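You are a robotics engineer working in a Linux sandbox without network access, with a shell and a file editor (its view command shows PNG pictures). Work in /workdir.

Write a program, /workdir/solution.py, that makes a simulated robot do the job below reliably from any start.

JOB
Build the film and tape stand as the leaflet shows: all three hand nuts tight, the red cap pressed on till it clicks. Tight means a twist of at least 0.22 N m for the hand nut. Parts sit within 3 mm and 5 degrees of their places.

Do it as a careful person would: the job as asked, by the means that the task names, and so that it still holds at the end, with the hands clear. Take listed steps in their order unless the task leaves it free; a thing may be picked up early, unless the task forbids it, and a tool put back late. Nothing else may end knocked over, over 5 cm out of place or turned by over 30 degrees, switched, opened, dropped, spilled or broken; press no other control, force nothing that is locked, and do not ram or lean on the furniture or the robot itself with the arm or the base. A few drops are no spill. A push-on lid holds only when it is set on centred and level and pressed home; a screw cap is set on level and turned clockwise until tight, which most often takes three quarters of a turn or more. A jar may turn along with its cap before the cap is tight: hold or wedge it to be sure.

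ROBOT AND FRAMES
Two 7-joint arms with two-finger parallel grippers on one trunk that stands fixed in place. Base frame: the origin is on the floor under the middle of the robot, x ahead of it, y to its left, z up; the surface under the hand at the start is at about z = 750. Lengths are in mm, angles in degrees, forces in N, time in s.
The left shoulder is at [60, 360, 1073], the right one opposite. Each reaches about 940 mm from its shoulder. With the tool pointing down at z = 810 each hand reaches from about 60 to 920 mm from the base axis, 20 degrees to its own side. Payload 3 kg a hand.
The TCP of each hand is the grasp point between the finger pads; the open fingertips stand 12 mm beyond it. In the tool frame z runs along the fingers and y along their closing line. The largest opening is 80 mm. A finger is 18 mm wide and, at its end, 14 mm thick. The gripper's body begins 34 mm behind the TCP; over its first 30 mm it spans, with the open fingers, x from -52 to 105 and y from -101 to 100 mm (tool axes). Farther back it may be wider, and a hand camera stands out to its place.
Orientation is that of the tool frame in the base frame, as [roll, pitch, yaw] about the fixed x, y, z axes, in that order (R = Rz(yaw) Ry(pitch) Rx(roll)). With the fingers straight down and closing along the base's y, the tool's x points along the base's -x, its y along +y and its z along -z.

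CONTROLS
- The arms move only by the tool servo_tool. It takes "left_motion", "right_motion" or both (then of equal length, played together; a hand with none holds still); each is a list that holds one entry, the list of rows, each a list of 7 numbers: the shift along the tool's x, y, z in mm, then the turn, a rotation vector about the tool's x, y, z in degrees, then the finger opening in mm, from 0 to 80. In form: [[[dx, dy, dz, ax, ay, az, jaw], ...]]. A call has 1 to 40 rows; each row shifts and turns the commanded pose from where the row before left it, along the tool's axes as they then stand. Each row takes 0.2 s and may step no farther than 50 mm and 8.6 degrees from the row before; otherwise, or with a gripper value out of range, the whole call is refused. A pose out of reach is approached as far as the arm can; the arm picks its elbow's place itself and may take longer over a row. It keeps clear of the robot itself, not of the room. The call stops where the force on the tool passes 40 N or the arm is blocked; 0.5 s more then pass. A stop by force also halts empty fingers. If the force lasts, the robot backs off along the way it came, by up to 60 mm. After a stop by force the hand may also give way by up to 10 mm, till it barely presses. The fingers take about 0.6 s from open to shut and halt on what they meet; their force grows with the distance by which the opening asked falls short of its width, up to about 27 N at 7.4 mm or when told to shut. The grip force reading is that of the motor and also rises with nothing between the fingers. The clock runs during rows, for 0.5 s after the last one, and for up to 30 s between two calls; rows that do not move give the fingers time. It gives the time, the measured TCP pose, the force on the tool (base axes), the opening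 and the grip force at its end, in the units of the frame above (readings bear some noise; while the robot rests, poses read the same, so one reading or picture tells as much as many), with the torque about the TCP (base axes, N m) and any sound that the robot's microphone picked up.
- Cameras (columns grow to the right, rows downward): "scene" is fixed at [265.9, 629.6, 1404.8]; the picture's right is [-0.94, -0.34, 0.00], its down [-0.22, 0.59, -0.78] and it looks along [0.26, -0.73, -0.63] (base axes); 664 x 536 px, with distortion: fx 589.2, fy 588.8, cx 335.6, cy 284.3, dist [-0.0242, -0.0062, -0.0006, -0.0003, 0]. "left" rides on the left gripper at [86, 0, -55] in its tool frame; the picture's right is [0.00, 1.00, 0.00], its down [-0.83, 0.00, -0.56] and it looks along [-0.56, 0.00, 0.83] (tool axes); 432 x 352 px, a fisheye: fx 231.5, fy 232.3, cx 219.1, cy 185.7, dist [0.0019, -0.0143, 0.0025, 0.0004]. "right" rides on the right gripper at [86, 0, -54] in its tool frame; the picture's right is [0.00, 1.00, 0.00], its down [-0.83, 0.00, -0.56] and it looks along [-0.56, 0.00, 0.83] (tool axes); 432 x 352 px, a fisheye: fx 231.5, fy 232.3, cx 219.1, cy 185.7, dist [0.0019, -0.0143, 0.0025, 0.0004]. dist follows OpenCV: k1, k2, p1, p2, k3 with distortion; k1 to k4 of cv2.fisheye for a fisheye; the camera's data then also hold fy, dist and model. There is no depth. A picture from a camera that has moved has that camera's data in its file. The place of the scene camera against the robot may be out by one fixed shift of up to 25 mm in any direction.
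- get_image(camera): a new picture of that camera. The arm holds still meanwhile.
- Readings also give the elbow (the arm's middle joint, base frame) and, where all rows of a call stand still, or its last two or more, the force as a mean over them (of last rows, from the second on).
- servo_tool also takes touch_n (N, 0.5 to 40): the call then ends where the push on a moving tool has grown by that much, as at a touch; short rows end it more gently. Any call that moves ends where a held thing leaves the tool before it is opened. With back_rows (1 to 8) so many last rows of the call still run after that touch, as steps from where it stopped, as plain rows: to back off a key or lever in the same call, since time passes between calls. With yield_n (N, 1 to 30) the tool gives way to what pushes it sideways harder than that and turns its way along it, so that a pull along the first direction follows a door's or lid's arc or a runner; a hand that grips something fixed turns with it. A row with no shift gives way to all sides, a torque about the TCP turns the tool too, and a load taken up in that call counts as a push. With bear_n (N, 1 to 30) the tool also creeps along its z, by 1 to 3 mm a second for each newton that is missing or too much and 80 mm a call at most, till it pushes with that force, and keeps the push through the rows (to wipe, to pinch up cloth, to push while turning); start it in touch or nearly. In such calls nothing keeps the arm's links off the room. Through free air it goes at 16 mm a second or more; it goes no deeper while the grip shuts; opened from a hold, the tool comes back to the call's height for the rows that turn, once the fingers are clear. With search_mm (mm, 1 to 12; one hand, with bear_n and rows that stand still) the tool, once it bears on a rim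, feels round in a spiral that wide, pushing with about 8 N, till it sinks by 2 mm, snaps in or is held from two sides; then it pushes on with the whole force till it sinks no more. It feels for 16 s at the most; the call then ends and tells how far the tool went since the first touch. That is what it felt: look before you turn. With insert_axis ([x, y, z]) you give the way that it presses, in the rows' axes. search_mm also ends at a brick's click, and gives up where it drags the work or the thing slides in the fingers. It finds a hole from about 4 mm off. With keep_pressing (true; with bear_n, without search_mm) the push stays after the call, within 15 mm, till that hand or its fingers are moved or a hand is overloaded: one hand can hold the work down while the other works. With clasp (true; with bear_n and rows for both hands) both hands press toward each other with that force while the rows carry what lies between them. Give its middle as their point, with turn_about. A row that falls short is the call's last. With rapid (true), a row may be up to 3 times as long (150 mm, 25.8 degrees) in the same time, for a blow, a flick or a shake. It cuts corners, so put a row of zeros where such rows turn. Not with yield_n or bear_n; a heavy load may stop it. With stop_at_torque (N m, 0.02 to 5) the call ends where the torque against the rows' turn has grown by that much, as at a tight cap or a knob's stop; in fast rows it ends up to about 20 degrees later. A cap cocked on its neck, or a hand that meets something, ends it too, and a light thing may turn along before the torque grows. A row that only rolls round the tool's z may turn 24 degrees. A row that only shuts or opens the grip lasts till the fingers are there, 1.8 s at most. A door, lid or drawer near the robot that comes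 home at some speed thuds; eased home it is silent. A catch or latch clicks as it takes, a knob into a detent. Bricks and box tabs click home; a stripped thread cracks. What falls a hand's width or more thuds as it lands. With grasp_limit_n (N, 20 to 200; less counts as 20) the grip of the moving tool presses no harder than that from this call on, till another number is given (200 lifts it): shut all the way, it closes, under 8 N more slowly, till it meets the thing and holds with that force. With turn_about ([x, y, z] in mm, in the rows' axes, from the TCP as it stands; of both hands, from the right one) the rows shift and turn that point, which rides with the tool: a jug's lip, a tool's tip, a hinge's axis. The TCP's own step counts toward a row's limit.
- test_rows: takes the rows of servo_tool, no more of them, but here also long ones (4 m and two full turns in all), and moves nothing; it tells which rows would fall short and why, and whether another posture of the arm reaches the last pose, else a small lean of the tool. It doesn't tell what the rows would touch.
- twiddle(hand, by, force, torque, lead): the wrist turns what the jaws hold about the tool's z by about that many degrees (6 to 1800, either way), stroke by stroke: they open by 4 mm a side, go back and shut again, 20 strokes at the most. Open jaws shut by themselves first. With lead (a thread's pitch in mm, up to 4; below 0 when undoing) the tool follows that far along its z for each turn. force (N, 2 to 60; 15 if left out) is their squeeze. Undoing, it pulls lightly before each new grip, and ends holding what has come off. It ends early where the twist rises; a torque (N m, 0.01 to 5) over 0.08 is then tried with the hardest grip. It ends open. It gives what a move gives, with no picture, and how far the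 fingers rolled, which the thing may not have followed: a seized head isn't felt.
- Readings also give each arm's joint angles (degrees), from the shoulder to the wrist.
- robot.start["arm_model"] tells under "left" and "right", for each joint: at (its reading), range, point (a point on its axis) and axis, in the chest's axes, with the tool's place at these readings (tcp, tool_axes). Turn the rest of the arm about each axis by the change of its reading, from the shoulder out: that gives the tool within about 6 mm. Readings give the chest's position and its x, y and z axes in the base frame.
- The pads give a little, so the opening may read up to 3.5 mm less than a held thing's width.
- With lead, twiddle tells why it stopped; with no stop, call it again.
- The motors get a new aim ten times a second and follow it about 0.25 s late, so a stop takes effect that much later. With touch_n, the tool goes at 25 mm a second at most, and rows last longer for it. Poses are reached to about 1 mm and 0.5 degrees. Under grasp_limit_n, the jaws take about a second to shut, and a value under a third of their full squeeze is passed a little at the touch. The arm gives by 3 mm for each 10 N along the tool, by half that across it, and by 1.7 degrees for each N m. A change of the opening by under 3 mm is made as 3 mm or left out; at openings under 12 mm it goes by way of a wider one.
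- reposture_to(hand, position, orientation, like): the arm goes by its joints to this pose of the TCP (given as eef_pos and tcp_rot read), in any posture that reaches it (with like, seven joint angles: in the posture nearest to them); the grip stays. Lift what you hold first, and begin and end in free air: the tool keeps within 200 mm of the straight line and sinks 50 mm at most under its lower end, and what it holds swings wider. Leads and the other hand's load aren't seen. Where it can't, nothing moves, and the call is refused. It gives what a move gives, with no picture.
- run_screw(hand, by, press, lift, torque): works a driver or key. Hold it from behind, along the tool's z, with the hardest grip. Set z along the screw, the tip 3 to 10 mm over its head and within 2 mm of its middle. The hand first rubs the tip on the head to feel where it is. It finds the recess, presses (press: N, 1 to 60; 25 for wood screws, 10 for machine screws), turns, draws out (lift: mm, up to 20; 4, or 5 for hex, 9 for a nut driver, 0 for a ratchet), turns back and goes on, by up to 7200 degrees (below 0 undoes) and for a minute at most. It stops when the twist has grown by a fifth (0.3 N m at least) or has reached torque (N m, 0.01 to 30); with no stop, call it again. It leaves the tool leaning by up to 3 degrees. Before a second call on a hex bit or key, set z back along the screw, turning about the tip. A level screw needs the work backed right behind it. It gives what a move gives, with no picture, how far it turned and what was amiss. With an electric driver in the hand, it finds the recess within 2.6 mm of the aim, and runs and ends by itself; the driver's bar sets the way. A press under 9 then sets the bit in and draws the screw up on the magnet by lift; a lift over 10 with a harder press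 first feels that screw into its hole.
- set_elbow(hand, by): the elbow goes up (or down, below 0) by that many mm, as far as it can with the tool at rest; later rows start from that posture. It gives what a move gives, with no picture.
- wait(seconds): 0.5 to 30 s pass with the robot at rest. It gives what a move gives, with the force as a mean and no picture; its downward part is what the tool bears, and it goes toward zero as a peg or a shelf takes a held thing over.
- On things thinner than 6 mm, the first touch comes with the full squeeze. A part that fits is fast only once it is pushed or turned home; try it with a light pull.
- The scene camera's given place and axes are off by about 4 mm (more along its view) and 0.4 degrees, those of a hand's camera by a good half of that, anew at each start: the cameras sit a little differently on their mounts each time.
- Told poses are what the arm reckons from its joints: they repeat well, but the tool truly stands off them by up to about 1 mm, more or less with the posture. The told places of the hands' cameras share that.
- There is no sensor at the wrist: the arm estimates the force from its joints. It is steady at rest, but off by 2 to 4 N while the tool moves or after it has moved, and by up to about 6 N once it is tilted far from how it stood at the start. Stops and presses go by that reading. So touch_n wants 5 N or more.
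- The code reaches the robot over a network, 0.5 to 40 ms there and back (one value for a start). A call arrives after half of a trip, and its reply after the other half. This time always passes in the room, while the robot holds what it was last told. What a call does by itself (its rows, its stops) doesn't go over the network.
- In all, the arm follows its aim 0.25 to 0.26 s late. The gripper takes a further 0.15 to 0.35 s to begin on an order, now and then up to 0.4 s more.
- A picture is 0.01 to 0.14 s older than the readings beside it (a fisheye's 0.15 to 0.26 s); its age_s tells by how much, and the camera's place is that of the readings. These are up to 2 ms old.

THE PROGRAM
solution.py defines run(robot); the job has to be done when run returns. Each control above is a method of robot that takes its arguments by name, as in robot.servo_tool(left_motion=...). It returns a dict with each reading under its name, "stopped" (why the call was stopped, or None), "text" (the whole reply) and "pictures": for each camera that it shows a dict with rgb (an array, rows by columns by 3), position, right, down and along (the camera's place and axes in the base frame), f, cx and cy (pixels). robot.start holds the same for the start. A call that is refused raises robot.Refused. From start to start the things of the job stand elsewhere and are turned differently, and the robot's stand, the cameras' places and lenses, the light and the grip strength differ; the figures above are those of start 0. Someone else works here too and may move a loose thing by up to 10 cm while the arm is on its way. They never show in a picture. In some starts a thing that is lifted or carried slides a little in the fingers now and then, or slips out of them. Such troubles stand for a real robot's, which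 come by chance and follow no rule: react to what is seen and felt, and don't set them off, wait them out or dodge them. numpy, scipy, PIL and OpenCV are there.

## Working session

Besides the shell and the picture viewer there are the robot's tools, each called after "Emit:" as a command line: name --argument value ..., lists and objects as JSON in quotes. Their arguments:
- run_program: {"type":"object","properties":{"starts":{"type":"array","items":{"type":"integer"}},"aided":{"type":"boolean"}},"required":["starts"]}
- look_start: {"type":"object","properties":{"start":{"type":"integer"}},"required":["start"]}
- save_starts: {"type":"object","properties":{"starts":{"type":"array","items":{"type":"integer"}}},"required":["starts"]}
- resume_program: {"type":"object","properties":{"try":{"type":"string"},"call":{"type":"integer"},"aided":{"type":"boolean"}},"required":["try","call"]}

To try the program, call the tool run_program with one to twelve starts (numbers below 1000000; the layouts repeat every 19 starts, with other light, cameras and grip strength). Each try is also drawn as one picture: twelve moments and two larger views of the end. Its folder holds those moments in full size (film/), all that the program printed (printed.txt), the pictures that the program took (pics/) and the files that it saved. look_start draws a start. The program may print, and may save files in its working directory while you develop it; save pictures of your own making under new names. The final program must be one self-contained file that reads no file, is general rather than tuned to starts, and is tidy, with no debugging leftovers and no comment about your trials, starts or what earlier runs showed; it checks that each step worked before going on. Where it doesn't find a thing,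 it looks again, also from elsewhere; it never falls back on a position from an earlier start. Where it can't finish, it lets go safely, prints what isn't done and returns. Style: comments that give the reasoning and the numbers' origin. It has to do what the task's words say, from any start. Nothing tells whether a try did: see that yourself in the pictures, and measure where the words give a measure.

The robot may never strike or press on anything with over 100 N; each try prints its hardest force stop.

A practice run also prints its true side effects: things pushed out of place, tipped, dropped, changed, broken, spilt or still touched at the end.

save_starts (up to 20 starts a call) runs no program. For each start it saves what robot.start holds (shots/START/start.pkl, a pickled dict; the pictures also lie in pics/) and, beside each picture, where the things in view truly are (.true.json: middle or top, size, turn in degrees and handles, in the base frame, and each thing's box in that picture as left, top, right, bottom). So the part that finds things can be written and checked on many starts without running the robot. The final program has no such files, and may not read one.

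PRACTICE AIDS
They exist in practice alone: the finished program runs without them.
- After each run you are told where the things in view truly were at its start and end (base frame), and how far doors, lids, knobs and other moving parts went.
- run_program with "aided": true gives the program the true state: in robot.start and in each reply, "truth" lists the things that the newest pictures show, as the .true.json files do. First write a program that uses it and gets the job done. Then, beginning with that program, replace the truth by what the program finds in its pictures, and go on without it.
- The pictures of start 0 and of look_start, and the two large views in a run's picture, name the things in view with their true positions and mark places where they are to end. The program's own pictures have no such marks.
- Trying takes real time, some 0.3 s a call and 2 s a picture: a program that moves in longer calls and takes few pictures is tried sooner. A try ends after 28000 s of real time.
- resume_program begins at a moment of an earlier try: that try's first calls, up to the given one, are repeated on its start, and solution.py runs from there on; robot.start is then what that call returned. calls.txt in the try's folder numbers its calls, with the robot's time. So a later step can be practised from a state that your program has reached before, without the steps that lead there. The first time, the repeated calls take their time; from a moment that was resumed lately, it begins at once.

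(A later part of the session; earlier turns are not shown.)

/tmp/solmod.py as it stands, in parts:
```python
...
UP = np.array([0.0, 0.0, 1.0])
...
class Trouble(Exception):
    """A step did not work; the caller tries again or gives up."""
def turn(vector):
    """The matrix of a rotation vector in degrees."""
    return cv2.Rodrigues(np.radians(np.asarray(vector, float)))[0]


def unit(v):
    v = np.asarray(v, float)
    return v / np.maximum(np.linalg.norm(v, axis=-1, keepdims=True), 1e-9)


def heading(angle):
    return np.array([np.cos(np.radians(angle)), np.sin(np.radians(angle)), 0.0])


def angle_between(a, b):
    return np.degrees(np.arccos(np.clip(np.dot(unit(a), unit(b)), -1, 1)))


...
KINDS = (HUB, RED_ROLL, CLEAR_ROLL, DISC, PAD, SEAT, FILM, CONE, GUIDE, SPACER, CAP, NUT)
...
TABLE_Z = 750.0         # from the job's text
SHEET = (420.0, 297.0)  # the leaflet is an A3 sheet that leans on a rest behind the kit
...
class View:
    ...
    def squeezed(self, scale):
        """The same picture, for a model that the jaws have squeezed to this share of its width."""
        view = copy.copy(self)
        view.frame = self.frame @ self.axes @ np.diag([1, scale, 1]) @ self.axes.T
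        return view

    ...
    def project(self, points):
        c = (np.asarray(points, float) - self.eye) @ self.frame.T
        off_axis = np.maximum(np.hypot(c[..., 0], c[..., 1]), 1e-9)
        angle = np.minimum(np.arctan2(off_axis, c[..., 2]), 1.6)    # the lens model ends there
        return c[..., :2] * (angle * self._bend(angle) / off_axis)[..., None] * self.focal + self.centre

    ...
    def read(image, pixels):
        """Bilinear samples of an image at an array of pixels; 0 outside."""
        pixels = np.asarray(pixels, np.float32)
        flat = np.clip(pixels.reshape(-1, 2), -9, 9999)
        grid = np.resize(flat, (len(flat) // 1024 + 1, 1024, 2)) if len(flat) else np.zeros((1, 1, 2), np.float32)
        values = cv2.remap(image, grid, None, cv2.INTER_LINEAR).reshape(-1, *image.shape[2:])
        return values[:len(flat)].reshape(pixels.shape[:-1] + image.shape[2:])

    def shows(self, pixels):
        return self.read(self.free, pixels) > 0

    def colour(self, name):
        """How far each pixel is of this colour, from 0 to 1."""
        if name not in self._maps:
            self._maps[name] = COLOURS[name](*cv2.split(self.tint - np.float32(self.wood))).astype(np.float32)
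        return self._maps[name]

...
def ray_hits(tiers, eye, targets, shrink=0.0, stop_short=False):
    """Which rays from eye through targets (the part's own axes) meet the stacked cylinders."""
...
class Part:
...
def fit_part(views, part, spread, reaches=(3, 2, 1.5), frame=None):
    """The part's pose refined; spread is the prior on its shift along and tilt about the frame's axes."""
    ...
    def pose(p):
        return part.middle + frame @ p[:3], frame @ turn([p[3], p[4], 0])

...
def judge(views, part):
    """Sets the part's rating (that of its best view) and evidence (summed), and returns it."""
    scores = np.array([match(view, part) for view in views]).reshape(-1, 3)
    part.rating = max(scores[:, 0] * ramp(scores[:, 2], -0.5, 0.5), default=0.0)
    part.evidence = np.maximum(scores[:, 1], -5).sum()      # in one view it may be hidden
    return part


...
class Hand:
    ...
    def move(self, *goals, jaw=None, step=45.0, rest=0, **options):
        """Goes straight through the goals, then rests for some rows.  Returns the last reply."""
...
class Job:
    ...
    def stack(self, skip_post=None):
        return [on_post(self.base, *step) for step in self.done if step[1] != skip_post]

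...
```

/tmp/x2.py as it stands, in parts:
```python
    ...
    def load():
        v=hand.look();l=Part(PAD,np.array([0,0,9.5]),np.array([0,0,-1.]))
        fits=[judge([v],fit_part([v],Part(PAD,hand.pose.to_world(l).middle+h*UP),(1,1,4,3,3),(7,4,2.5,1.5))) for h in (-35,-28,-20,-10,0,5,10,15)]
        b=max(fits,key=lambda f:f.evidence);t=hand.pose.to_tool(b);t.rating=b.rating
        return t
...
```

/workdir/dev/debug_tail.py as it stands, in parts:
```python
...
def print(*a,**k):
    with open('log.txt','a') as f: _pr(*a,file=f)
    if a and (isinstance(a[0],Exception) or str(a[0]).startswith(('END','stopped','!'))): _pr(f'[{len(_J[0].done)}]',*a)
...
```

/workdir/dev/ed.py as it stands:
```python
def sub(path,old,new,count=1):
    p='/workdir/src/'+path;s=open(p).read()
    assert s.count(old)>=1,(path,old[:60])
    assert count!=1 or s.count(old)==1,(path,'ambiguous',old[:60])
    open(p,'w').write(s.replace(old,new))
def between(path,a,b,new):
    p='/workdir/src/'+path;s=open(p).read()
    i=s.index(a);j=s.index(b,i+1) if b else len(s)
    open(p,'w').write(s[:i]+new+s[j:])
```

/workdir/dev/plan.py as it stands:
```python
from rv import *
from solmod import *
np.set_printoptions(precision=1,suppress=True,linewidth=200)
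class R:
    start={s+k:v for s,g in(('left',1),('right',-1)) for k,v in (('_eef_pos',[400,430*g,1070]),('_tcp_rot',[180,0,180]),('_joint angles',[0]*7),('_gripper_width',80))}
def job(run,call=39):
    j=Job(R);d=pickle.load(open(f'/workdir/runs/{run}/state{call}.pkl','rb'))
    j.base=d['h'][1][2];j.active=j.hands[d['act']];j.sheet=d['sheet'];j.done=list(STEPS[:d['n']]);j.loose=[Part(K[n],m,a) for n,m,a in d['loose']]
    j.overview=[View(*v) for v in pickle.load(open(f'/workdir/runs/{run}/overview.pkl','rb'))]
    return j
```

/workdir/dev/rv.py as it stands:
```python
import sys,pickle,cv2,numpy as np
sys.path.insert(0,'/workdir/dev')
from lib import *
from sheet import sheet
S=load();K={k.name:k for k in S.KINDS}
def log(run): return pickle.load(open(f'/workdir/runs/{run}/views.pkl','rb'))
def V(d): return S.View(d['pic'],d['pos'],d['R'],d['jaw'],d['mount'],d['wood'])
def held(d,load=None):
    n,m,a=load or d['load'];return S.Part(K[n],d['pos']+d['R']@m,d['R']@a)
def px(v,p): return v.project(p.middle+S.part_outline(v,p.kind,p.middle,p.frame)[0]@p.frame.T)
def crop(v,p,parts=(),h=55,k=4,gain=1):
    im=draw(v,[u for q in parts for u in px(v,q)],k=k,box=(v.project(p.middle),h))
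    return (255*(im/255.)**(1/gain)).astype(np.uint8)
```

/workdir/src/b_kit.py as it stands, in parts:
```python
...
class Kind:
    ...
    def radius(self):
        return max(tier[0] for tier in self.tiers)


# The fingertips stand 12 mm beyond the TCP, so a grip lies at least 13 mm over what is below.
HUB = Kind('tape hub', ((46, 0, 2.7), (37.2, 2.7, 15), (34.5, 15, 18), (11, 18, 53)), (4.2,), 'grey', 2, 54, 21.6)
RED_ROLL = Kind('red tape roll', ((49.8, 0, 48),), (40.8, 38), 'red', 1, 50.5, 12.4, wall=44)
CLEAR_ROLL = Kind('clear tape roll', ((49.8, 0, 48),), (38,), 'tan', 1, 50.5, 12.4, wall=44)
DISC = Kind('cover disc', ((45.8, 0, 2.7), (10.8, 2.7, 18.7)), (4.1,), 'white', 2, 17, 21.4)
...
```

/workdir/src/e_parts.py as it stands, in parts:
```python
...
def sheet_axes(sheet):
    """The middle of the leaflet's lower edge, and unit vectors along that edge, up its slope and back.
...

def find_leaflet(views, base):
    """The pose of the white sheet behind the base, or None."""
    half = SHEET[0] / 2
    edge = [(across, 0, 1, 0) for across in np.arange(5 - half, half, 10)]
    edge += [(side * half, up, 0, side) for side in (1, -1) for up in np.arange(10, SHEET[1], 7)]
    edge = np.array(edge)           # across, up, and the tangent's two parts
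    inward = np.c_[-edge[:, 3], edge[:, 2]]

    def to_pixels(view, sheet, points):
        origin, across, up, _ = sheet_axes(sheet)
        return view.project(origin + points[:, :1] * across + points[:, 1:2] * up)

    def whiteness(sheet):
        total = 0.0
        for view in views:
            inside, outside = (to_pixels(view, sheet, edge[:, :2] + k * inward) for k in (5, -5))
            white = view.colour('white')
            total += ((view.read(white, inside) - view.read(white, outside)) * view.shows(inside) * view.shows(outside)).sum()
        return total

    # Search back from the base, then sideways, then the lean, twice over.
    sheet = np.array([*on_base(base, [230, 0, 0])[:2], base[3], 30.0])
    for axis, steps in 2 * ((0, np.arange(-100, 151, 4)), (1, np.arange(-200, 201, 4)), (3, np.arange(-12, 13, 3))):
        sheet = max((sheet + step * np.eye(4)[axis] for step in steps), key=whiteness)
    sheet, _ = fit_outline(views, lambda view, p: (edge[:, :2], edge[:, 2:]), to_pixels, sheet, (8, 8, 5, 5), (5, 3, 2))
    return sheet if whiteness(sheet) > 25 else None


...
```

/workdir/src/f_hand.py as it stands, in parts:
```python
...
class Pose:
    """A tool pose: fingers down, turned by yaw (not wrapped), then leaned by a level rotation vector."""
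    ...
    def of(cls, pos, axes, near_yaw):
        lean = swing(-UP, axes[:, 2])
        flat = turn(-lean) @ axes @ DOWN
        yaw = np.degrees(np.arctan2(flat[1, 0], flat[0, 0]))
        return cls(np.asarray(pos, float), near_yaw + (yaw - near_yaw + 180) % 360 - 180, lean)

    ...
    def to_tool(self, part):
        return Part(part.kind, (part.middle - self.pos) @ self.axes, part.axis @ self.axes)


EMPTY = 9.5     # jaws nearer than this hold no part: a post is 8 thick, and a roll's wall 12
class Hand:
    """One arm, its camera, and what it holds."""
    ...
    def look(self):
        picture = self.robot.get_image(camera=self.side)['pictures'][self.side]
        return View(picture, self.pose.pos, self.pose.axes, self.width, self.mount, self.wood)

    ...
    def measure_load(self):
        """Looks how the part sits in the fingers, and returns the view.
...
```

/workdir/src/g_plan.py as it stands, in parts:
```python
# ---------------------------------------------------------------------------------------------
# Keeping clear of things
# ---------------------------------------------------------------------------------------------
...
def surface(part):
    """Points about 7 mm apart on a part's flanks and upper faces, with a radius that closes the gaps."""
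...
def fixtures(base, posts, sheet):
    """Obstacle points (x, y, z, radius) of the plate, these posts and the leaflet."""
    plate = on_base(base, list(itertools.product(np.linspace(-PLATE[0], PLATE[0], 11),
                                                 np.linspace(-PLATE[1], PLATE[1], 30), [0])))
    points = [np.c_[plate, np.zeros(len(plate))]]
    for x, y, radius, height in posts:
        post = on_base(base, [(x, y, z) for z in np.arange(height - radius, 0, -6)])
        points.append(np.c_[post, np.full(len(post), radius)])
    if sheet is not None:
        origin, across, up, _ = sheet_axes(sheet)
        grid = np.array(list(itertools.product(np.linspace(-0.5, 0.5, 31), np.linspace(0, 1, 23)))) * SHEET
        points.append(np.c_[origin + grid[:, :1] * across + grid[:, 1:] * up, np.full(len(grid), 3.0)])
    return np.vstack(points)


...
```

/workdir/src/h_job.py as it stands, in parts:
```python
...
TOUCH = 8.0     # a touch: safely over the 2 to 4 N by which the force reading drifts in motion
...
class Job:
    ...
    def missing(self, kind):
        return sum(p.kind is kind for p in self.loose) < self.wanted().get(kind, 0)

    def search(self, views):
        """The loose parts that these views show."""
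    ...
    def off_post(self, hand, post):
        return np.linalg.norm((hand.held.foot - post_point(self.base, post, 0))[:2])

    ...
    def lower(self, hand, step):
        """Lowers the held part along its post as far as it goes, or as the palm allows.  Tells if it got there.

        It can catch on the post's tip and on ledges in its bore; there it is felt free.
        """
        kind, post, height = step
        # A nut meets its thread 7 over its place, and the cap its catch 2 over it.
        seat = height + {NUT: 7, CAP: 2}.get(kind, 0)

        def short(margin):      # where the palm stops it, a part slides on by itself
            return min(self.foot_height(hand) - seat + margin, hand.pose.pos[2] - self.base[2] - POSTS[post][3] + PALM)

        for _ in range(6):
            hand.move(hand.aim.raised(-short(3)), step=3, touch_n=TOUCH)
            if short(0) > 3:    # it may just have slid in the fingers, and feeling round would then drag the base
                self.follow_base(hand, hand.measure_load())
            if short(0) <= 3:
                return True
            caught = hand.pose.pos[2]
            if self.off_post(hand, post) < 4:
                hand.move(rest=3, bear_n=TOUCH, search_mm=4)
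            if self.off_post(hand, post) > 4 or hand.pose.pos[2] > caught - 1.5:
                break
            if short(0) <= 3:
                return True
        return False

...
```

```bash
cd /workdir && cat > /tmp/e1.py <<'E'
from ed import *
between('f_hand.py','    def measure_load(self):',None,'''    def measure_load(self):
        """Looks how the part sits in the fingers, and returns the view.

        On a small part one view can hardly tell a slide down from a shift toward the camera or a
        swing about the closing line.  Gravity favours the slide; a swing is believed only where the
        slide fits badly: under 0.8, or under 0.9 for the pad, which rates 0.92 at the least.
        """
        held, axes = self.held, self.pose.axes
        kind = held.kind
        if self.width < EMPTY:
            raise Trouble(f'the {kind.name} has slipped out of the fingers')
        plain_view = self.look()
        view = plain_view.squeezed((self.width + 1) / (2 * kind.radius)) if kind.soft else plain_view

        def fit(sag, swung, spread):
            rotation = turn(swung * axes[:, 1])
            axis = rotation @ held.axis
            start = Part(kind, self.pose.pos + rotation @ (held.middle - self.pose.pos) - sag * UP, axis)
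            across = unit(np.cross(axes[:, 1], axis))
            frame = np.c_[across, np.cross(axis, across), axis]
            return judge([view], fit_part([view], start, spread, (7, 4, 2.5, 1.5, 1.5), frame))

        shift = 2 if kind.radius > 40 else 0.4
        best = max((fit(sag, 0, (shift, 0.7, 3, 0.4, 0.4)) for sag in (0, 4, 9)), key=lambda p: p.evidence)
        if best.rating < (0.9 if kind.soft else 0.8):
            swung = max((fit(0, a, (3, 1.5, 3, 1, 3)) for a in (0, 10, -10, 25, -25)), key=lambda p: p.evidence)
            best = swung if swung.rating > best.rating + 0.15 else best
        if best.rating > 0.45:      # chance gives about 0.3; then the last measure stands
            self.load = self.pose.to_tool(best)
        return plain_view


''')
E
dev/py /tmp/e1.py
cat > /tmp/sw2.py <<'E'
from plan import *
h=Hand(R,'left')
for run in sys.argv[1:]:
    run=run.split('/')[-1]
    L=log(run)
    for i,d in enumerate(L):
        if not d['load'] or d['jaw']<9.5: continue
        n,m,a=d['load'];sw=np.degrees(np.arctan2(a[0],-a[2]))
        h.pose=Pose.of(d['pos'],d['R'],0);h.width=d['jaw'];h.look=lambda:V(d)
        if abs(sw)>7.5:
            r=turn([0,sw,0]);h.load=Part(K[n],r@m,r@a);h.measure_load()
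            print(run[-2:],i,n,f'true {sw:.0f} found {np.degrees(np.arctan2(h.load.axis[0],-h.load.axis[2])):.0f} r{h.load.rating:.2f}',h.load.foot-Part(K[n],m,a).foot)
        elif abs(sw)<2:
            h.load=Part(K[n],m,a);h.measure_load();df=h.load.foot-Part(K[n],m,a).foot
            if angle_between(h.load.axis,a)>2 or np.abs(df).max()>1.9: print('   ',run[-2:],i,n,f'{angle_between(h.load.axis,a):.1f}',df)
E
(dev/py /tmp/sw2.py runs/031_* > /tmp/s1.txt 2>&1 & dev/py /tmp/sw2.py runs/037_* > /tmp/s2.txt 2>&1; wait); cat /tmp/s1.txt /tmp/s2.txt
```

```text
57 20 brake pad true -20 found -19 r0.00 [-1.5  0.   1.3]
57 21 brake pad true -20 found -20 r0.00 [-0.4  0.2  0.2]
58 33 film seat true -20 found -21 r0.00 [-0.6  1.3 -0. ]
58 34 film seat true -20 found -21 r0.00 [-0.7  0.3  0.3]
58 80 brass spacer true -20 found -24 r0.00 [-1.   0.4  1.1]
58 81 brass spacer true -20 found -21 r0.00 [0.3 0.2 0.2]
58 86 brass spacer true 12 found 0 r0.00 [ 2.5 -0.5 -0.8]
59 21 brake pad true 14 found 18 r0.00 [-2.2 -0.9  1. ]
59 22 brake pad true 14 found 18 r0.00 [-2.3  0.1  2. ]
59 87 hand nut true 8 found 0 r0.00 [ 2.7  0.  -0.6]
59 93 hand nut true -8 found -0 r0.00 [-2.5 -0.4  0.7]
59 94 hand nut true -8 found -0 r0.00 [-1.9 -0.3  2. ]
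60 20 brake pad true -14 found -14 r0.00 [-0.8  2.1  0.5]
60 21 brake pad true -14 found -14 r0.00 [-0.   0.3  0. ]
    60 23 brake pad 0.1 [-0.2  2.2 -0.1]
    60 59 cover disc 0.0 [ 1.9  0.7 -0.1]
61 20 brake pad true 14 found 17 r0.00 [-2.8 -0.7  1.3]
61 21 brake pad true 14 found 17 r0.00 [-2.7 -0.   1.4]
63 75 pin cap true -20 found -0 r0.00 [-5.   0.2  2.4]
63 76 pin cap true -20 found -0 r0.00 [-5.1  0.1  2.2]
64 24 brake pad true -14 found -14 r0.00 [-0.6  1.5 -0.3]
64 25 brake pad true -14 found -14 r0.00 [-0.1 -0.1  0.2]
64 90 hand nut true -14 found -14 r0.00 [-0.9 -0.8  1.1]
64 91 hand nut true -14 found -14 r0.00 [-1.4 -0.2  0.9]
64 108 hand nut true -14 found -13 r0.00 [-1.1 -0.8  0.2]
64 109 hand nut true -14 found -13 r0.00 [-1.1  0.4  0.8]
65 28 brake pad true 32 found 29 r0.00 [ 0.7  0.6 -0.8]
65 29 brake pad true 32 found 28 r0.00 [ 1.9  0.  -1.2]
75 25 brake pad true -8 found -7 r0.00 [-1.3  0.6  0. ]
75 26 brake pad true -8 found -8 r0.00 [-1.1  0.   0.8]
75 86 brass spacer true -20 found -19 r0.00 [ 0.9 -0.5 -2.8]
75 87 brass spacer true -20 found -20 r0.00 [ 2.6 -0.5 -1.5]
    68 66 film cone 0.1 [-0.  2.  0.]
69 67 pin cap true 14 found -0 r0.00 [ 4.2  0.3 -1.8]
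69 68 pin cap true 14 found -0 r0.00 [ 4.2  0.4 -2.1]
69 74 brass spacer true -8 found -0 r0.00 [-2.2  1.   0.6]
69 75 brass spacer true -8 found -0 r0.00 [-2.1  0.2  0.4]
72 20 brake pad true -14 found -13 r0.00 [-1.1 -0.7  0.6]
72 21 brake pad true -14 found -14 r0.00 [0.3 1.2 0.1]
73 20 brake pad true -14 found -14 r0.00 [-0.  -0.2 -0.3]
73 21 brake pad true -14 found -14 r0.00 [ 0.6  1.3 -0.3]
74 72 pin cap true -8 found -0 r0.00 [-1.8  0.1  0.6]
74 73 pin cap true -8 found -0 r0.00 [-2.2  0.4  1.1]
79 20 brake pad true -14 found -13 r0.00 [-2.1 -0.8  1. ]
79 21 brake pad true -14 found -14 r0.00 [-1.5 -0.4  0.9]
80 21 brake pad true 14 found 13 r0.00 [-0.2 -0.6  0.1]
80 22 brake pad true 14 found 17 r0.00 [-2.1 -0.1  1.6]
80 90 hand nut true -14 found -0 r0.00 [-4.8 -0.3  1. ]
80 91 hand nut true -14 found -12 r0.00 [-0.6 -0.6  0.4]
84 28 brake pad true 32 found 28 r0.00 [ 2.2 -0.8 -0. ]
84 29 brake pad true 32 found 30 r0.00 [ 2.  -0.3 -2.1]
85 90 hand nut true -14 found -13 r0.00 [-0.9 -0.7  0.6]
85 91 hand nut true -14 found -13 r0.00 [-0.9 -0.4  0.5]
94 98 brass spacer true -20 found -18 r0.00 [ 1.5 -0.2 -2.7]
94 99 brass spacer true -20 found -20 r0.00 [ 3.1  0.  -1.8]
```

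```bash
cd /workdir && cat > /tmp/e1.py <<'E'
from ed import *
sub('h_job.py','''            if self.off_post(hand, post) < 4:
                hand.move(rest=3, bear_n=TOUCH, search_mm=4)
            if self.off_post(hand, post) > 4 or hand.pose.pos[2] > caught - 1.5:
                break
''','''            if self.off_post(hand, post) < 5:
                hand.move(rest=3, bear_n=TOUCH, search_mm=4)
            if self.off_post(hand, post) > 9 or hand.pose.pos[2] > caught - 1.5:    # beside the post, or stuck
                break
''')
E
dev/py /tmp/e1.py
cat > /tmp/fd.py <<'E'
from plan import *
import glob,re
def dataset(run):
    """job, views, truth list"""
    L=log(run)
    if run.startswith('034'):
        D=pickle.load(open(f'/workdir/runs/{run}/drops.pkl','rb'));j=job(run,D['state']);vs=[V(d) for d in L[D['n']:]]
        T=[(t['name'],t['centre'],t.get('tilt')) for t in D['T']]
    else:
        call=max(int(re.findall(r'state(\d+)',f)[0]) for f in glob.glob(f'/workdir/runs/{run}/state*.pkl'))
        j=job(run,call);vs=[V(d) for d in L[-16:]];T=TRUTH[run]
    j.loose=j.search(vs)
    return j,vs,T
TRUTH={'037_start72':[('black film roll',[731,-155,784],90)],'037_start84':[('black film roll',[401,-139,778],90)],'031_start61':[],'031_start65':[],'031_start66':[]}
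RUNS=['034_start5','034_start12','034_start13','034_start14','034_start15','034_start16','031_start61','031_start65','031_start66','037_start72','037_start84']
if __name__=='__main__':
    for run in sys.argv[1:] or RUNS:
        j,vs,T=dataset(run)
        miss=[k.name for k in KINDS if j.missing(k)]
        print(run,len(vs),j.base[:2],miss)
        for t in T:
            if t[0] in miss and not any(p.kind.name==t[0] and np.linalg.norm(p.middle-t[1])<8 for p in j.loose): print('    ',t)
        for p in j.loose:
            c=[t for t in T if t[0]==p.kind.name]
            if c and not any(np.linalg.norm(p.middle-t[1])<6 and (t[2] or 0)<30 for t in c): print('    FALSE',p.kind.name,p.middle,f'{p.rating:.2f}',min(c,key=lambda t:np.linalg.norm(p.middle-t[1])))
        pickle.dump([(p.kind.name,p.middle,p.axis) for p in j.loose],open(f'/tmp/loose_{run}.pkl','wb'))
E
cp /tmp/fd.py dev/fd.py; (dev/py dev/fd.py 034_start5 034_start12 034_start13 034_start14 034_start15 > /tmp/s1.txt 2>&1 & dev/py dev/fd.py 034_start16 031_start61 031_start65 031_start66 037_start72 037_start84 > /tmp/s2.txt 2>&1; wait); cat /tmp/s1.txt /tmp/s2.txt; grep -h "^! drop" runs/034_start16/log.txt; for r in 61 65 66; do ls runs/031_start$r | tr '\n' ' '; done
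```

```text
Traceback (most recent call last):
  File "/workdir/dev/fd.py", line 18, in <module>
    j,vs,T=dataset(run)
           ~~~~~~~^^^^^
  File "/workdir/dev/fd.py", line 7, in dataset
    D=pickle.load(open(f'/workdir/runs/{run}/drops.pkl','rb'));j=job(run,D['state']);vs=[V(d) for d in L[D['n']:]]
                                                                 ~~~^^^^^^^^^^^^^^^^
  File "/workdir/dev/plan.py", line 7, in job
    j=Job(R);d=pickle.load(open(f'/workdir/runs/{run}/state{call}.pkl','rb'))
                           ~~~~^^^^^^^^^^^^^^^^^^^^^^^^^^^^^^^^^^^^^^^^^^^^^
FileNotFoundError: [Errno 2] No such file or directory: '/workdir/runs/034_start5/state139.pkl'
Traceback (most recent call last):
  File "/workdir/dev/fd.py", line 18, in <module>
    j,vs,T=dataset(run)
           ~~~~~~~^^^^^
  File "/workdir/dev/fd.py", line 7, in dataset
    D=pickle.load(open(f'/workdir/runs/{run}/drops.pkl','rb'));j=job(run,D['state']);vs=[V(d) for d in L[D['n']:]]
                                                                 ~~~^^^^^^^^^^^^^^^^
  File "/workdir/dev/plan.py", line 7, in job
    j=Job(R);d=pickle.load(open(f'/workdir/runs/{run}/state{call}.pkl','rb'))
                           ~~~~^^^^^^^^^^^^^^^^^^^^^^^^^^^^^^^^^^^^^^^^^^^^^
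FileNotFoundError: [Errno 2] No such file or directory: '/workdir/runs/034_start16/state134.pkl'
! drop tape hub (-150, 220) 833 70
! drop hand nut (-150, -60) 819 60
! drop brass spacer (0, -60) 845 8
! drop pin cap (-150, -200) 828 27
! drop cover disc (-45, 60) 822 21
! drop film cone (20, 60) 824 8
calls.txt film film.png log.txt overview.pkl pics printed.txt solution.py state39.pkl views.pkl calls.txt film film.png log.txt overview.pkl pics printed.txt solution.py state109.pkl state128.pkl state145.pkl state166.pkl state182.pkl state197.pkl state39.pkl views.pkl calls.txt film film.png log.txt overview.pkl pics printed.txt solution.py state39.pkl state63.pkl views.pkl 
```

```bash
cd /workdir && ls runs/034_start*/state*; python3 - <<'E'
s=open('/workdir/dev/fd.py').read()
s=s.replace("    L=log(run)\n","    L=log(run);call=max(int(re.findall(r'state(\\d+)',f)[0]) for f in glob.glob(f'/workdir/runs/{run}/state*.pkl'))\n")
s=s.replace("j=job(run,D['state'])","j=job(run,call)")
s=s.replace("        call=max(int(re.findall(r'state(\\d+)',f)[0]) for f in glob.glob(f'/workdir/runs/{run}/state*.pkl'))\n","")
open('/workdir/dev/fd.py','w').write(s)
E
(dev/py dev/fd.py 034_start5 034_start12 034_start13 034_start14 034_start15 > /tmp/s1.txt 2>&1 & dev/py dev/fd.py 034_start16 031_start61 031_start65 031_start66 037_start72 037_start84 > /tmp/s2.txt 2>&1; wait); cat /tmp/s1.txt /tmp/s2.txt
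```

```text
runs/034_start12/state104.pkl
runs/034_start13/state105.pkl
runs/034_start14/state104.pkl
runs/034_start15/state94.pkl
runs/034_start16/state102.pkl
runs/034_start17/state65.pkl
runs/034_start5/state107.pkl
034_start5 16 [ 522.8 -138.7] ['tape hub']
     ('tape hub', [587.0, 6.0, 782.0], 136)
    FALSE brake pad [ 471.4 -288.7  764.2] 1.15 ('brake pad', [473.0, -291.0, 770.0], 0)
    FALSE pin cap [ 358.1 -182.4  761.6] 1.13 ('pin cap', [359.0, -182.0, 759.0], 90)
    FALSE brass spacer [373.5 -22.3 758.8] 0.99 ('brass spacer', [375.0, -22.0, 759.0], 90)
    FALSE hand nut [183.5 434.4 761.1] 0.93 ('hand nut', [680.0, 8.0, 764.0], 0)
034_start12 16 [571.5 -89.9] ['cover disc', 'black film roll']
     ('cover disc', [561.0, -129.0, 791.0], 22)
     ('black film roll', [679.0, 89.0, 783.0], 90)
034_start13 16 [573.8 -89.1] ['tape hub', 'brake pad', 'black film roll', 'film cone', 'brass spacer']
     ('tape hub', [600.0, -30.0, 792.0], 0)
     ('brake pad', [617.0, 43.0, 770.0], 180)
     ('black film roll', [352.0, 403.0, 778.0], 90)
     ('film cone', [585.0, -163.0, 782.0], 0)
     ('brass spacer', [567.0, -228.0, 773.0], 180)
    FALSE pin cap [ 484.5 -157.9  760.3] 1.18 ('pin cap', [484.0, -157.0, 759.0], 87)
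034_start14 16 [523.2 -39.3] ['tape hub', 'cover disc', 'film guide', 'pin cap', 'hand nut']
     ('tape hub', [471.0, -190.0, 792.0], 0)
     ('cover disc', [508.0, -77.0, 791.0], 22)
     ('film guide', [333.0, -296.0, 760.0], 90)
     ('pin cap', [529.0, -17.0, 775.0], 87)
     ('hand nut', [549.0, 11.0, 774.0], 0)
034_start15 16 [574.3 -90.7] ['brass spacer', 'hand nut']
     ('brass spacer', [541.0, -180.0, 773.0], 0)
     ('hand nut', [567.0, -228.0, 774.0], 180)
    FALSE pin cap [320.  219.9 760.2] 1.13 ('pin cap', [320.0, 218.0, 759.0], 87)
034_start16 16 [572.4 -38.6] ['tape hub', 'cover disc', 'film cone', 'brass spacer']
031_start61 16 [523.2 -38.7] ['brake pad']
031_start65 16 [621.  -39.2] ['black film roll']
031_start66 16 [522.  -89.6] ['tape hub']
037_start72 16 [572.8 -89.8] ['black film roll']
     ('black film roll', [731, -155, 784], 90)
037_start84 16 [623.3 -41.6] ['black film roll']
     ('black film roll', [401, -139, 778], 90)
```

```bash
cd /workdir && python3 - <<'E'
s=open('/workdir/src/e_parts.py').read()
i=s.index('# ---------------------------------------------------------------------------------------------\n# The leaflet, as an obstacle')
print(s[i-200:i+100])
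E
cat > src/e_stray.py <<'E'
# ---------------------------------------------------------------------------------------------
# Finding a part that has fallen: it may lie anywhere and any way up
# ---------------------------------------------------------------------------------------------

def stain(view, kind, known, sheet):
    """Per pixel: above 0 on the kind's colour, below 0 off it, and 0 on the hand and on known things."""
    unknown = view.free.copy()
    shapes = [surface(part)[:, :3] for part in known] + ([] if sheet is None else [sheet_points(sheet)])
    for points in shapes:
        pixels = view.project(points[(points - view.eye) @ view.frame[2] > 0])
        if len(pixels):
            hull = cv2.convexHull(pixels.round().astype(np.int32))
            cv2.fillConvexPoly(unknown, hull, 0)
            cv2.polylines(unknown, [hull], True, 0, 4)
    return (view.colour(kind.colour) - 0.4) * unknown


def stray_spots(views, stains, kind, base):
    """The six spots over the table at which the views agree best on an unexplained patch of the colour."""
    cell = 5.0
    axes = np.arange(230, 960, cell), base[1] + np.arange(-650, 650, cell), TABLE_Z + np.array([6, 14, 24, 36, 50, 70, 95, 125])
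    grid = np.stack(np.meshgrid(*axes, indexing='ij'), -1)
    votes, weights = np.zeros(grid.shape[:3], np.float32), np.zeros(grid.shape[:3], np.float32)
    for view, image in zip(views, stains):
        near = np.linalg.norm(grid - view.eye, axis=-1) < 520
        vote = view.read(image, view.project(grid[near]))
        votes[near] += vote
        weights[near] += vote != 0
    # Less the mean of its surroundings, a wide patch such as the floor or a cloth counts for nothing.
    share, size = np.maximum(votes / (weights + 1), 0), min(kind.radius, kind.height) / cell
    merit = cv2.GaussianBlur(share, (0, 0), max(0.5 * size, 0.8)) - cv2.GaussianBlur(share, (0, 0), 2 * size + 4)
    spots = []
    for _ in range(6):
        spots.append(grid.reshape(-1, 3)[merit.argmax()])
        spots[-1] = np.r_[spots[-1], merit.max()]
        merit[np.linalg.norm(grid[..., :2] - spots[-1][:2], axis=-1) < kind.radius + kind.height / 2 + 15] = -1
    return spots


E
cat > /tmp/e1.py <<'E'
from ed import *
sub('e_parts.py','''def find_leaflet(views, base):''','''def sheet_points(sheet):
    """Points about 14 mm apart all over the leaflet."""
    origin, across, up, _ = sheet_axes(sheet)
    grid = np.array(list(itertools.product(np.linspace(-0.5, 0.5, 31), np.linspace(0, 1, 23)))) * SHEET
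    return origin + grid[:, :1] * across + grid[:, 1:] * up


def find_leaflet(views, base):''')
between('g_plan.py','''        origin, across, up, _ = sheet_axes(sheet)''','''    return np.vstack(points)''','''        points.append(np.insert(sheet_points(sheet), 3, 3.0, axis=1))
''')
E
dev/py /tmp/e1.py
cat > /tmp/fv.py <<'E'
from fd import *
import time
for run in sys.argv[1:]:
    L=log(run);call=max(int(re.findall(r'state(\d+)',f)[0]) for f in glob.glob(f'/workdir/runs/{run}/state*.pkl'));j=job(run,call);before=j.loose
    if run.startswith('034'):
        D=pickle.load(open(f'/workdir/runs/{run}/drops.pkl','rb'));vs=[V(d) for d in L[D['n']:]];T=[(t['name'],t['centre'],t.get('tilt')) for t in D['T']]
    else: vs=[V(d) for d in L[-16:]];T=TRUTH[run]
    now=[Part(K[n],m,a) for n,m,a in pickle.load(open(f'/tmp/loose_{run}.pkl','rb'))]
    j.loose=[p for p in now if any(q.kind is p.kind and np.linalg.norm(q.middle-p.middle)<8 for q in before)]
    for k in KINDS:
        if j.missing(k):
            t0=time.time();st=[stain(v,k,j.loose+j.stack(),j.sheet) for v in vs];sp=stray_spots(vs,st,k,j.base)
            tr=[t for t in T if t[0]==k.name and not any(np.linalg.norm(p.middle-t[1])<10 for p in j.loose)]
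            print(run[-2:],k.name,[t[1:] for t in tr],f'{time.time()-t0:.0f}s',' | '.join(('*' if any(np.linalg.norm(s[:2]-t[1][:2])<45 for t in tr) else '')+f'{s[0]:.0f} {s[1]:.0f} {s[2]:.0f} {s[3]:.2f}' for s in sp[:4]),flush=True)
E
(dev/py /tmp/fv.py 034_start5 034_start12 034_start13 034_start14 > /tmp/s1.txt 2>&1 & dev/py /tmp/fv.py 034_start15 034_start16 031_start61 031_start65 031_start66 037_start72 037_start84 > /tmp/s2.txt 2>&1; wait); cat /tmp/s1.txt /tmp/s2.txt
```

```text
t.kind for p in found) < wanted[part.kind]
        if room and part.rating > 0.75 and part.evidence > 0 and not any(overlap(part, p) for p in found):
            found.append(part)
    return found


# ---------------------------------------------------------------------------------------------
# Th
t5 tape hub [([587.0, 6.0, 782.0], 136)] 1s *580 -9 786 0.35 | 955 121 800 0.31 | 955 -394 800 0.31 | 955 226 786 0.26
t5 brake pad [([473.0, -291.0, 770.0], 0)] 1s *475 -294 756 0.47 | 425 -219 875 0.06 | *440 -264 820 0.05 | *450 -329 820 0.03
t5 film cone [([236.0, -467.0, 766.0], 0)] 1s *230 -464 764 0.33 | 280 -499 875 0.12 | 270 -369 875 0.03 | 230 -789 774 0.00
t5 brass spacer [([375.0, -22.0, 759.0], 90)] 1s *375 -24 764 0.35 | 360 -84 875 0.03 | *355 -49 875 0.00 | 230 -789 756 0.00
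t5 pin cap [([359.0, -182.0, 759.0], 90)] 1s *360 -184 764 0.40 | 240 -469 800 0.05 | *350 -154 845 0.03 | *360 -219 800 0.01
t5 hand nut [([532.0, -157.0, 774.0], 180)] 1s *535 -159 774 0.35 | 895 -359 820 0.32 | 945 -359 764 0.32 | 950 71 764 0.32
12 tape hub [([462.0, 38.0, 780.0], 4)] 0s 560 -135 786 0.38 | *460 40 756 0.33 | 955 160 845 0.31 | 955 -345 845 0.31
12 red tape roll [] 0s 685 130 800 0.13 | 755 185 800 0.07 | 500 90 764 0.04 | 770 95 800 0.02
12 clear tape roll [([528.0, -30.0, 790.0], 0)] 0s *490 -30 786 0.11 | 705 130 800 0.03 | 415 555 875 0.03 | 450 -110 875 0.01
12 cover disc [([561.0, -129.0, 791.0], 22)] 0s *555 -145 800 0.43 | 475 -335 756 0.43 | 450 55 764 0.38 | 955 170 845 0.32
12 black film roll [([679.0, 89.0, 783.0], 90)] 0s *695 70 786 0.38 | 955 -310 820 0.34 | 955 120 820 0.26 | 515 -25 820 0.22
12 pin cap [([500.0, 91.0, 764.0], 0)] 0s *500 90 764 0.46 | 680 130 800 0.41 | 690 185 764 0.39 | 705 110 800 0.37
13 tape hub [([600.0, -30.0, 792.0], 0)] 0s *600 -29 774 0.43 | 955 166 845 0.31 | 955 -344 845 0.30 | 955 301 820 0.28
13 brake pad [([617.0, 43.0, 770.0], 180)] 0s *615 51 764 0.46 | 650 81 875 0.06 | 355 -574 875 0.03 | 290 -664 786 0.02
13 black film roll [([352.0, 403.0, 778.0], 90)] 0s 955 -314 820 0.33 | *380 416 756 0.31 | 955 126 820 0.29 | 955 -739 800 0.19
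13 film cone [([585.0, -163.0, 782.0], 0)] 0s *585 -164 786 0.34 | 515 -154 875 0.01 | 605 -219 820 0.00 | 230 -739 756 0.00
13 brass spacer [([567.0, -228.0, 773.0], 180)] 0s *565 -229 774 0.22 | 505 -159 875 0.01 | 230 -739 756 0.00 | 230 -704 756 0.00
13 pin cap [([484.0, -157.0, 759.0], 87)] 0s *485 -159 756 0.43 | 450 -114 875 0.04 | *450 -154 875 0.03 | *475 -194 800 0.02
14 tape hub [([471.0, -190.0, 792.0], 0)] 1s *475 -189 764 0.39 | 505 -74 786 0.38 | 955 221 800 0.32 | 955 -304 800 0.31
14 clear tape roll [([533.0, 90.0, 790.0], 0)] 0s *535 106 756 0.10 | 370 606 845 0.07 | 325 -289 756 0.02 | 425 536 875 0.01
14 cover disc [([508.0, -77.0, 791.0], 22)] 0s *490 -59 774 0.41 | 430 -289 756 0.36 | 500 -184 774 0.33 | 510 606 845 0.31
14 film guide [([333.0, -296.0, 760.0], 90)] 0s *360 -284 756 0.41 | 290 -314 756 0.29 | 230 -689 756 0.00 | 230 -609 756 0.00
14 pin cap [([529.0, -17.0, 775.0], 87)] 0s *530 -14 774 0.32 | 230 -689 756 0.00 | 230 -654 756 0.00 | 230 -619 756 0.00
14 hand nut [([549.0, 11.0, 774.0], 0)] 0s 955 171 764 0.32 | 885 -259 845 0.31 | 900 171 820 0.31 | 955 -339 756 0.30
15 red tape roll [] 1s 685 154 764 0.12 | 765 114 800 0.05 | 320 219 756 0.03 | 760 204 800 0.02
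15 film seat [([683.0, -395.0, 766.0], 0)] 1s *685 -396 764 0.45 | 480 -336 756 0.41 | 955 -441 820 0.29 | 955 194 820 0.29
15 film cone [([473.0, -436.0, 766.0], 0)] 1s *475 -436 764 0.41 | 510 -486 875 0.09 | 420 -456 875 0.01 | 730 59 786 0.00
15 brass spacer [([541.0, -180.0, 773.0], 0)] 1s *540 -181 774 0.22 | 495 -171 875 0.02 | 490 -136 875 0.01 | 230 -741 756 0.00
15 pin cap [([320.0, 218.0, 759.0], 87)] 1s 685 179 774 0.38 | *320 219 764 0.36 | 680 119 786 0.34 | 715 189 800 0.32
15 hand nut [([567.0, -228.0, 774.0], 180)] 1s *570 -231 774 0.38 | 920 -291 845 0.31 | 955 159 820 0.31 | 695 134 820 0.30
16 tape hub [] 0s 530 16 774 0.41 | 955 211 845 0.31 | 380 301 786 0.30 | 955 -299 845 0.30
16 cover disc [] 0s 480 -284 756 0.43 | 515 6 756 0.42 | 540 606 845 0.32 | 955 216 845 0.32
16 film cone [] 0s 595 11 786 0.36 | 515 16 875 0.00 | 600 71 820 0.00 | 230 -689 756 0.00
16 brass spacer [] 0s 575 -99 774 0.21 | 510 -99 875 0.02 | 230 -689 756 0.00 | 230 -654 756 0.00
16 pin cap [] 0s 360 -404 756 0.38 | 370 -289 875 0.04 | 365 -324 845 0.03 | 365 -359 820 0.00
16 hand nut [] 0s 760 151 764 0.44 | 455 -139 756 0.42 | 955 -259 800 0.35 | 955 176 820 0.34
61 brake pad [] 0s 515 -129 764 0.44 | 445 -119 875 0.06 | 370 -554 756 0.05 | 445 -74 875 0.04
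65 black film roll [] 0s 465 -94 756 0.36 | 955 -269 845 0.22 | 335 -189 875 0.18 | 955 186 845 0.18
65 pin cap [] 0s 715 16 764 0.45 | 645 16 845 0.19 | 645 -19 845 0.05 | 650 -94 845 0.03
66 tape hub [] 0s 955 170 800 0.31 | 955 -345 800 0.31 | 445 30 800 0.27 | 955 -455 786 0.26
72 black film roll [([731, -155, 784], 90)] 0s *730 -170 764 0.39 | 955 -280 820 0.31 | 955 160 820 0.29 | 955 -740 800 0.20
72 film cone [] 0s 670 -95 774 0.40 | 600 5 845 0.09 | 610 -95 845 0.00 | 610 -205 875 0.00
72 brass spacer [] 0s 770 -170 774 0.06 | 750 -195 800 0.00 | 230 -740 756 0.00 | 230 -705 756 0.00
84 black film roll [([401, -139, 778], 90)] 0s *425 -152 756 0.38 | 425 -252 875 0.22 | 955 183 845 0.19 | 500 -692 800 0.19
84 pin cap [] 0s 715 18 764 0.43 | 645 13 845 0.18 | 645 -22 845 0.03 | 610 -22 875 0.01
```

```bash
cd /workdir && cat > /tmp/e1.py <<'E'
from ed import *
between('e_stray.py','def stray_spots',None,'''def stray_spots(views, kind, known, base, sheet):
    """The five spots over the table at which the views agree best on an unexplained patch of the colour."""
    cell = 5.0
    xs, ys = np.arange(230, base[0] + 335, cell), base[1] + np.arange(-650, 650, cell)
    grid = np.stack(np.meshgrid(xs, ys, TABLE_Z + np.array([6, 14, 24, 36, 50, 70, 95]), indexing='ij'), -1)
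    votes, voters = np.zeros((2, *grid.shape[:3]), np.float32)
    for view in views:
        near = np.linalg.norm(grid - view.eye, axis=-1) < 520
        vote = view.read(stain(view, kind, known, sheet), view.project(grid[near]))
        votes[near] += vote
        voters[near] += vote != 0
    # Less the mean of its surroundings, a wide patch such as the floor or a cloth counts for nothing.
    share, size = np.maximum(votes / (voters + 1), 0), min(kind.radius, kind.height) / cell
    merit = cv2.GaussianBlur(share, (0, 0), max(0.5 * size, 0.8)) - cv2.GaussianBlur(share, (0, 0), 2 * size + 4)
    spots = []
    while len(spots) < 5 and merit.max() > 0.08:
        spots.append(grid.reshape(-1, 3)[merit.argmax()])
        merit[np.linalg.norm(grid[..., :2] - spots[-1][:2], axis=-1) < kind.radius + kind.height / 2 + 15] = 0
    return spots


def any_way_up(views, kind, spot, known, sheet):
    """The part near this spot that fits the views best, tried in every attitude, about 22 degrees apart.

    Each trial climbs to where its silhouette covers the most of the colour; its edges then decide.
    """
    size = np.hypot(kind.radius, kind.height / 2)
    sights = []
    for view in views:
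        line = np.linspace(-1, 1, 36) * (1.7 * size + 10) * view.focal[0] / np.linalg.norm(spot - view.eye)
        pixels = view.project(spot) + np.array(list(itertools.product(line, line)))
        sights.append((view.eye, view.rays(pixels), view.read(stain(view, kind, known, sheet), pixels)))

    def cover(part):
        frame, foot = part.frame, part.foot
        return sum(gain[ray_hits(kind.tiers, (eye - foot) @ frame, (eye - foot + rays) @ frame)].sum()
                   for eye, rays, gain in sights)

    def climb(part):
        best = cover(part)
        for step in size * np.array([0.3, 0.3, 0.15, 0.15, 0.07, 0.04]):
            for move in np.vstack([np.eye(5), -np.eye(5)]) * step:
                axis = turn(part.frame @ [move[3], move[4], 0] * 30 / size) @ part.axis
                trial = Part(kind, part.middle + move[:3], axis)
                value = cover(trial)
                if value > best and trial.bottom > TABLE_Z - 2:
                    part, best = trial, value
        return part

    fits = []
    for tilt in np.arange(0, 91 if kind.reversible else 181, 22.5):
        for bearing in np.linspace(0, 360, max(1, round(16 * np.sin(np.radians(tilt)))), endpoint=False):
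            start = Part(kind, spot, turn(tilt * heading(bearing)) @ UP)
            start.middle = spot + UP * max(0, TABLE_Z - start.bottom)
            fits.append(judge(views, fit_part(views, climb(start), (4, 4, 4, 12, 12), (5, 3, 2, 1.5))))
    best = max(fits, key=lambda part: part.evidence)
    best.axis = -best.axis if kind.reversible and best.tilt > 90 else best.axis
    best.all = fits
    return best


''')
sub('b_kit.py','''        return max(tier[0] for tier in self.tiers)
''','''        return max(tier[0] for tier in self.tiers)

    @property
    def reversible(self):
        """A plain tube, open at both ends, is the same either way up."""
        return len(self.tiers) == 1 and bool(self.rings)
''')
E
dev/py /tmp/e1.py
cat > /tmp/fv.py <<'E'
from fd import *
import time
for run in sys.argv[1:]:
    L=log(run);call=max(int(re.findall(r'state(\d+)',f)[0]) for f in glob.glob(f'/workdir/runs/{run}/state*.pkl'));j=job(run,call);before=j.loose
    if run.startswith('034'):
        D=pickle.load(open(f'/workdir/runs/{run}/drops.pkl','rb'));vs=[V(d) for d in L[D['n']:]];T=[(t['name'],t['centre'],t.get('tilt')) for t in D['T']]
    else: vs=[V(d) for d in L[-16:]];T=TRUTH[run]
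    now=[Part(K[n],m,a) for n,m,a in pickle.load(open(f'/tmp/loose_{run}.pkl','rb'))]
    j.loose=[p for p in now if any(q.kind is p.kind and np.linalg.norm(q.middle-p.middle)<8 for q in before)]
    for k in KINDS:
        if j.missing(k):
            known=j.loose+j.stack();sp=stray_spots(vs,k,known,j.base,j.sheet)
            tr=[t for t in T if t[0]==k.name and not any(np.linalg.norm(p.middle-t[1])<10 for p in j.loose)]
            out=[];t0=time.time()
            for s in sp[:2]:
                near=sorted([v for v in vs if v.shows(v.project(s)[None])[0]],key=lambda v:np.linalg.norm(v.eye-s))[:4]
                p=any_way_up(near,k,s,known,j.sheet);o=[q for q in p.all if min(angle_between(q.axis,p.axis),angle_between(q.axis,-p.axis) if k.reversible else 180)>30]
                out.append(f'{p.middle.round()} t{p.tilt:.0f} r{p.rating:.2f} e{p.evidence:.0f}/{max([q.evidence for q in o],default=0):.0f}')
            print(run[-2:],k.name,[t[1:] for t in tr],f'{time.time()-t0:.0f}s',' | '.join(out),flush=True)
E
(dev/py /tmp/fv.py 034_start5 034_start12 034_start13 034_start14 > /tmp/s1.txt 2>&1 & dev/py /tmp/fv.py 034_start15 034_start16 031_start61 031_start65 031_start66 037_start72 037_start84 > /tmp/s2.txt 2>&1; wait); cat /tmp/s1.txt /tmp/s2.txt
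```

```text
t5 tape hub [([587.0, 6.0, 782.0], 136)] 19s [587.   7. 783.] t136 r1.13 e348/28 | [875. 471. 856.] t68 r0.21 e-12/-12
t5 brake pad [([473.0, -291.0, 770.0], 0)] 3s [ 473. -290.  770.] t3 r1.17 e132/79
t5 film cone [([236.0, -467.0, 766.0], 0)] 5s [ 235. -465.  767.] t2 r1.12 e75/60
t5 brass spacer [([375.0, -22.0, 759.0], 90)] 3s [374. -22. 760.] t17 r1.02 e48/46
t5 pin cap [([359.0, -182.0, 759.0], 90)] 5s [ 358. -182.  760.] t165 r1.15 e50/50
t5 hand nut [([532.0, -157.0, 774.0], 180)] 17s [ 531. -156.  772.] t17 r1.02 e93/85 | [ 860. -362.  852.] t113 r0.57 e-15/-17
12 tape hub [([462.0, 38.0, 780.0], 4)] 23s [ 554. -140.  762.] t157 r1.23 e296/169 | [462.  38. 778.] t4 r1.09 e347/36
12 red tape roll [] 3s [723. 152. 780.] t2 r1.18 e457/178
12 clear tape roll [([528.0, -30.0, 790.0], 0)] 3s [501. -28. 811.] t87 r0.51 e-15/-20
12 cover disc [([561.0, -129.0, 791.0], 22)] 14s [ 561. -129.  791.] t22 r1.24 e346/315 | [ 474. -351.  792.] t109 r0.81 e20/-20
12 black film roll [([679.0, 89.0, 783.0], 90)] 7s [679.  89. 782.] t88 r1.14 e295/33 | [ 946. -311.  858.] t40 r0.66 e-5/-9
12 pin cap [([500.0, 91.0, 764.0], 0)] 9s [501.  91. 763.] t179 r1.21 e69/64 | [681. 127. 805.] t49 r0.72 e6/6
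13 tape hub [([600.0, -30.0, 792.0], 0)] 20s [600. -30. 793.] t0 r1.12 e420/58 | [ 760. -754.  838.] t72 r0.28 e-9/-10
13 brake pad [([617.0, 43.0, 770.0], 180)] 3s [617.  43. 769.] t10 r1.15 e140/104
13 black film roll [([352.0, 403.0, 778.0], 90)] 5s [351. 398. 785.] t81 r1.01 e105/7 | [ 941. -311.  865.] t41 r0.58 e-7/-12
13 film cone [([585.0, -163.0, 782.0], 0)] 9s [ 585. -163.  783.] t1 r1.26 e209/192
13 brass spacer [([567.0, -228.0, 773.0], 180)] 3s [ 567. -227.  773.] t12 r1.23 e67/45
13 pin cap [([484.0, -157.0, 759.0], 87)] 5s [ 484. -158.  759.] t169 r1.21 e61/58
14 tape hub [([471.0, -190.0, 792.0], 0)] 23s [ 472. -189.  792.] t0 r0.94 e252/20 | [501. -87. 762.] t158 r1.21 e282/159
14 clear tape roll [([533.0, 90.0, 790.0], 0)] 3s [533.  90. 789.] t0 r1.12 e356/154
14 cover disc [([508.0, -77.0, 791.0], 22)] 14s [507. -77. 792.] t20 r1.20 e343/314 | [ 418. -310.  797.] t72 r0.27 e-15/-20
14 film guide [([333.0, -296.0, 760.0], 90)] 6s [ 336. -299.  773.] t71 r1.14 e58/50 | [ 334. -294.  759.] t89 r1.13 e154/25
14 pin cap [([529.0, -17.0, 775.0], 87)] 4s [531. -15. 775.] t156 r1.19 e63/61
14 hand nut [([549.0, 11.0, 774.0], 0)] 18s [520. 102. 832.] t81 r0.65 e11/8 | [ 854. -271.  863.] t42 r0.26 e-20/-20
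15 red tape roll [] 3s [717. 146. 781.] t3 r1.23 e474/154
15 film seat [([683.0, -395.0, 766.0], 0)] 17s [ 684. -395.  766.] t7 r1.11 e214/139 | [ 475. -350.  766.] t148 r0.44 e-15/-17
15 film cone [([473.0, -436.0, 766.0], 0)] 9s [ 475. -435.  766.] t3 r1.15 e158/144
15 brass spacer [([541.0, -180.0, 773.0], 0)] 3s [ 541. -180.  774.] t16 r1.30 e52/34
15 pin cap [([320.0, 218.0, 759.0], 87)] 8s [682. 171. 784.] t83 r0.82 e15/14 | [319. 219. 758.] t99 r1.12 e36/35
15 hand nut [([567.0, -228.0, 774.0], 180)] 17s [ 569. -227.  771.] t21 r1.03 e110/93 | [694. 143. 835.] t41 r0.75 e3/-1
16 tape hub [] 19s [531.  19. 796.] t1 r0.82 e144/76 | [365. 302. 774.] t123 r0.99 e139/16
16 cover disc [] 14s [ 474. -295.  792.] t111 r0.68 e0/-15 | [531.  18. 778.] t1 r1.13 e265/241
16 film cone [] 9s [596.  13. 784.] t1 r1.14 e199/191
16 brass spacer [] 3s [ 575. -100.  775.] t88 r0.94 e45/38
16 pin cap [] 4s [ 358. -402.  757.] t145 r1.18 e41/40
16 hand nut [] 17s [760. 151. 764.] t23 r1.27 e188/132 | [ 454. -140.  755.] t4 r1.21 e143/108
61 brake pad [] 3s [ 507. -132.  771.] t3 r1.14 e121/61
65 black film roll [] 6s [459. -83. 775.] t90 r1.11 e204/24 | [ 982. -267.  864.] t17 r0.24 e-20/-20
65 pin cap [] 9s [713.  15. 764.] t179 r1.23 e64/62 | [645.  15. 842.] t137 r1.10 e2/2
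66 tape hub [] 20s [460.  27. 785.] t108 r1.12 e290/11 | [894. 515. 846.] t127 r0.35 e-15/-15
72 black film roll [([731, -155, 784], 90)] 7s [ 732. -156.  784.] t89 r1.09 e268/73 | [ 954. -267.  850.] t80 r0.72 e2/-12
72 film cone [] 17s [668. -94. 772.] t1 r1.21 e201/161 | [583.  24. 836.] t75 r0.55 e7/6
72 brass spacer [] 0s 
84 black film roll [([401, -139, 778], 90)] 6s [ 402. -140.  778.] t90 r1.18 e199/10 | [985. 174. 842.] t79 r0.78 e-3/-6
84 pin cap [] 9s [714.  15. 766.] t175 r1.15 e60/57 | [646.  15. 843.] t139 r1.03 e-1/-2
```

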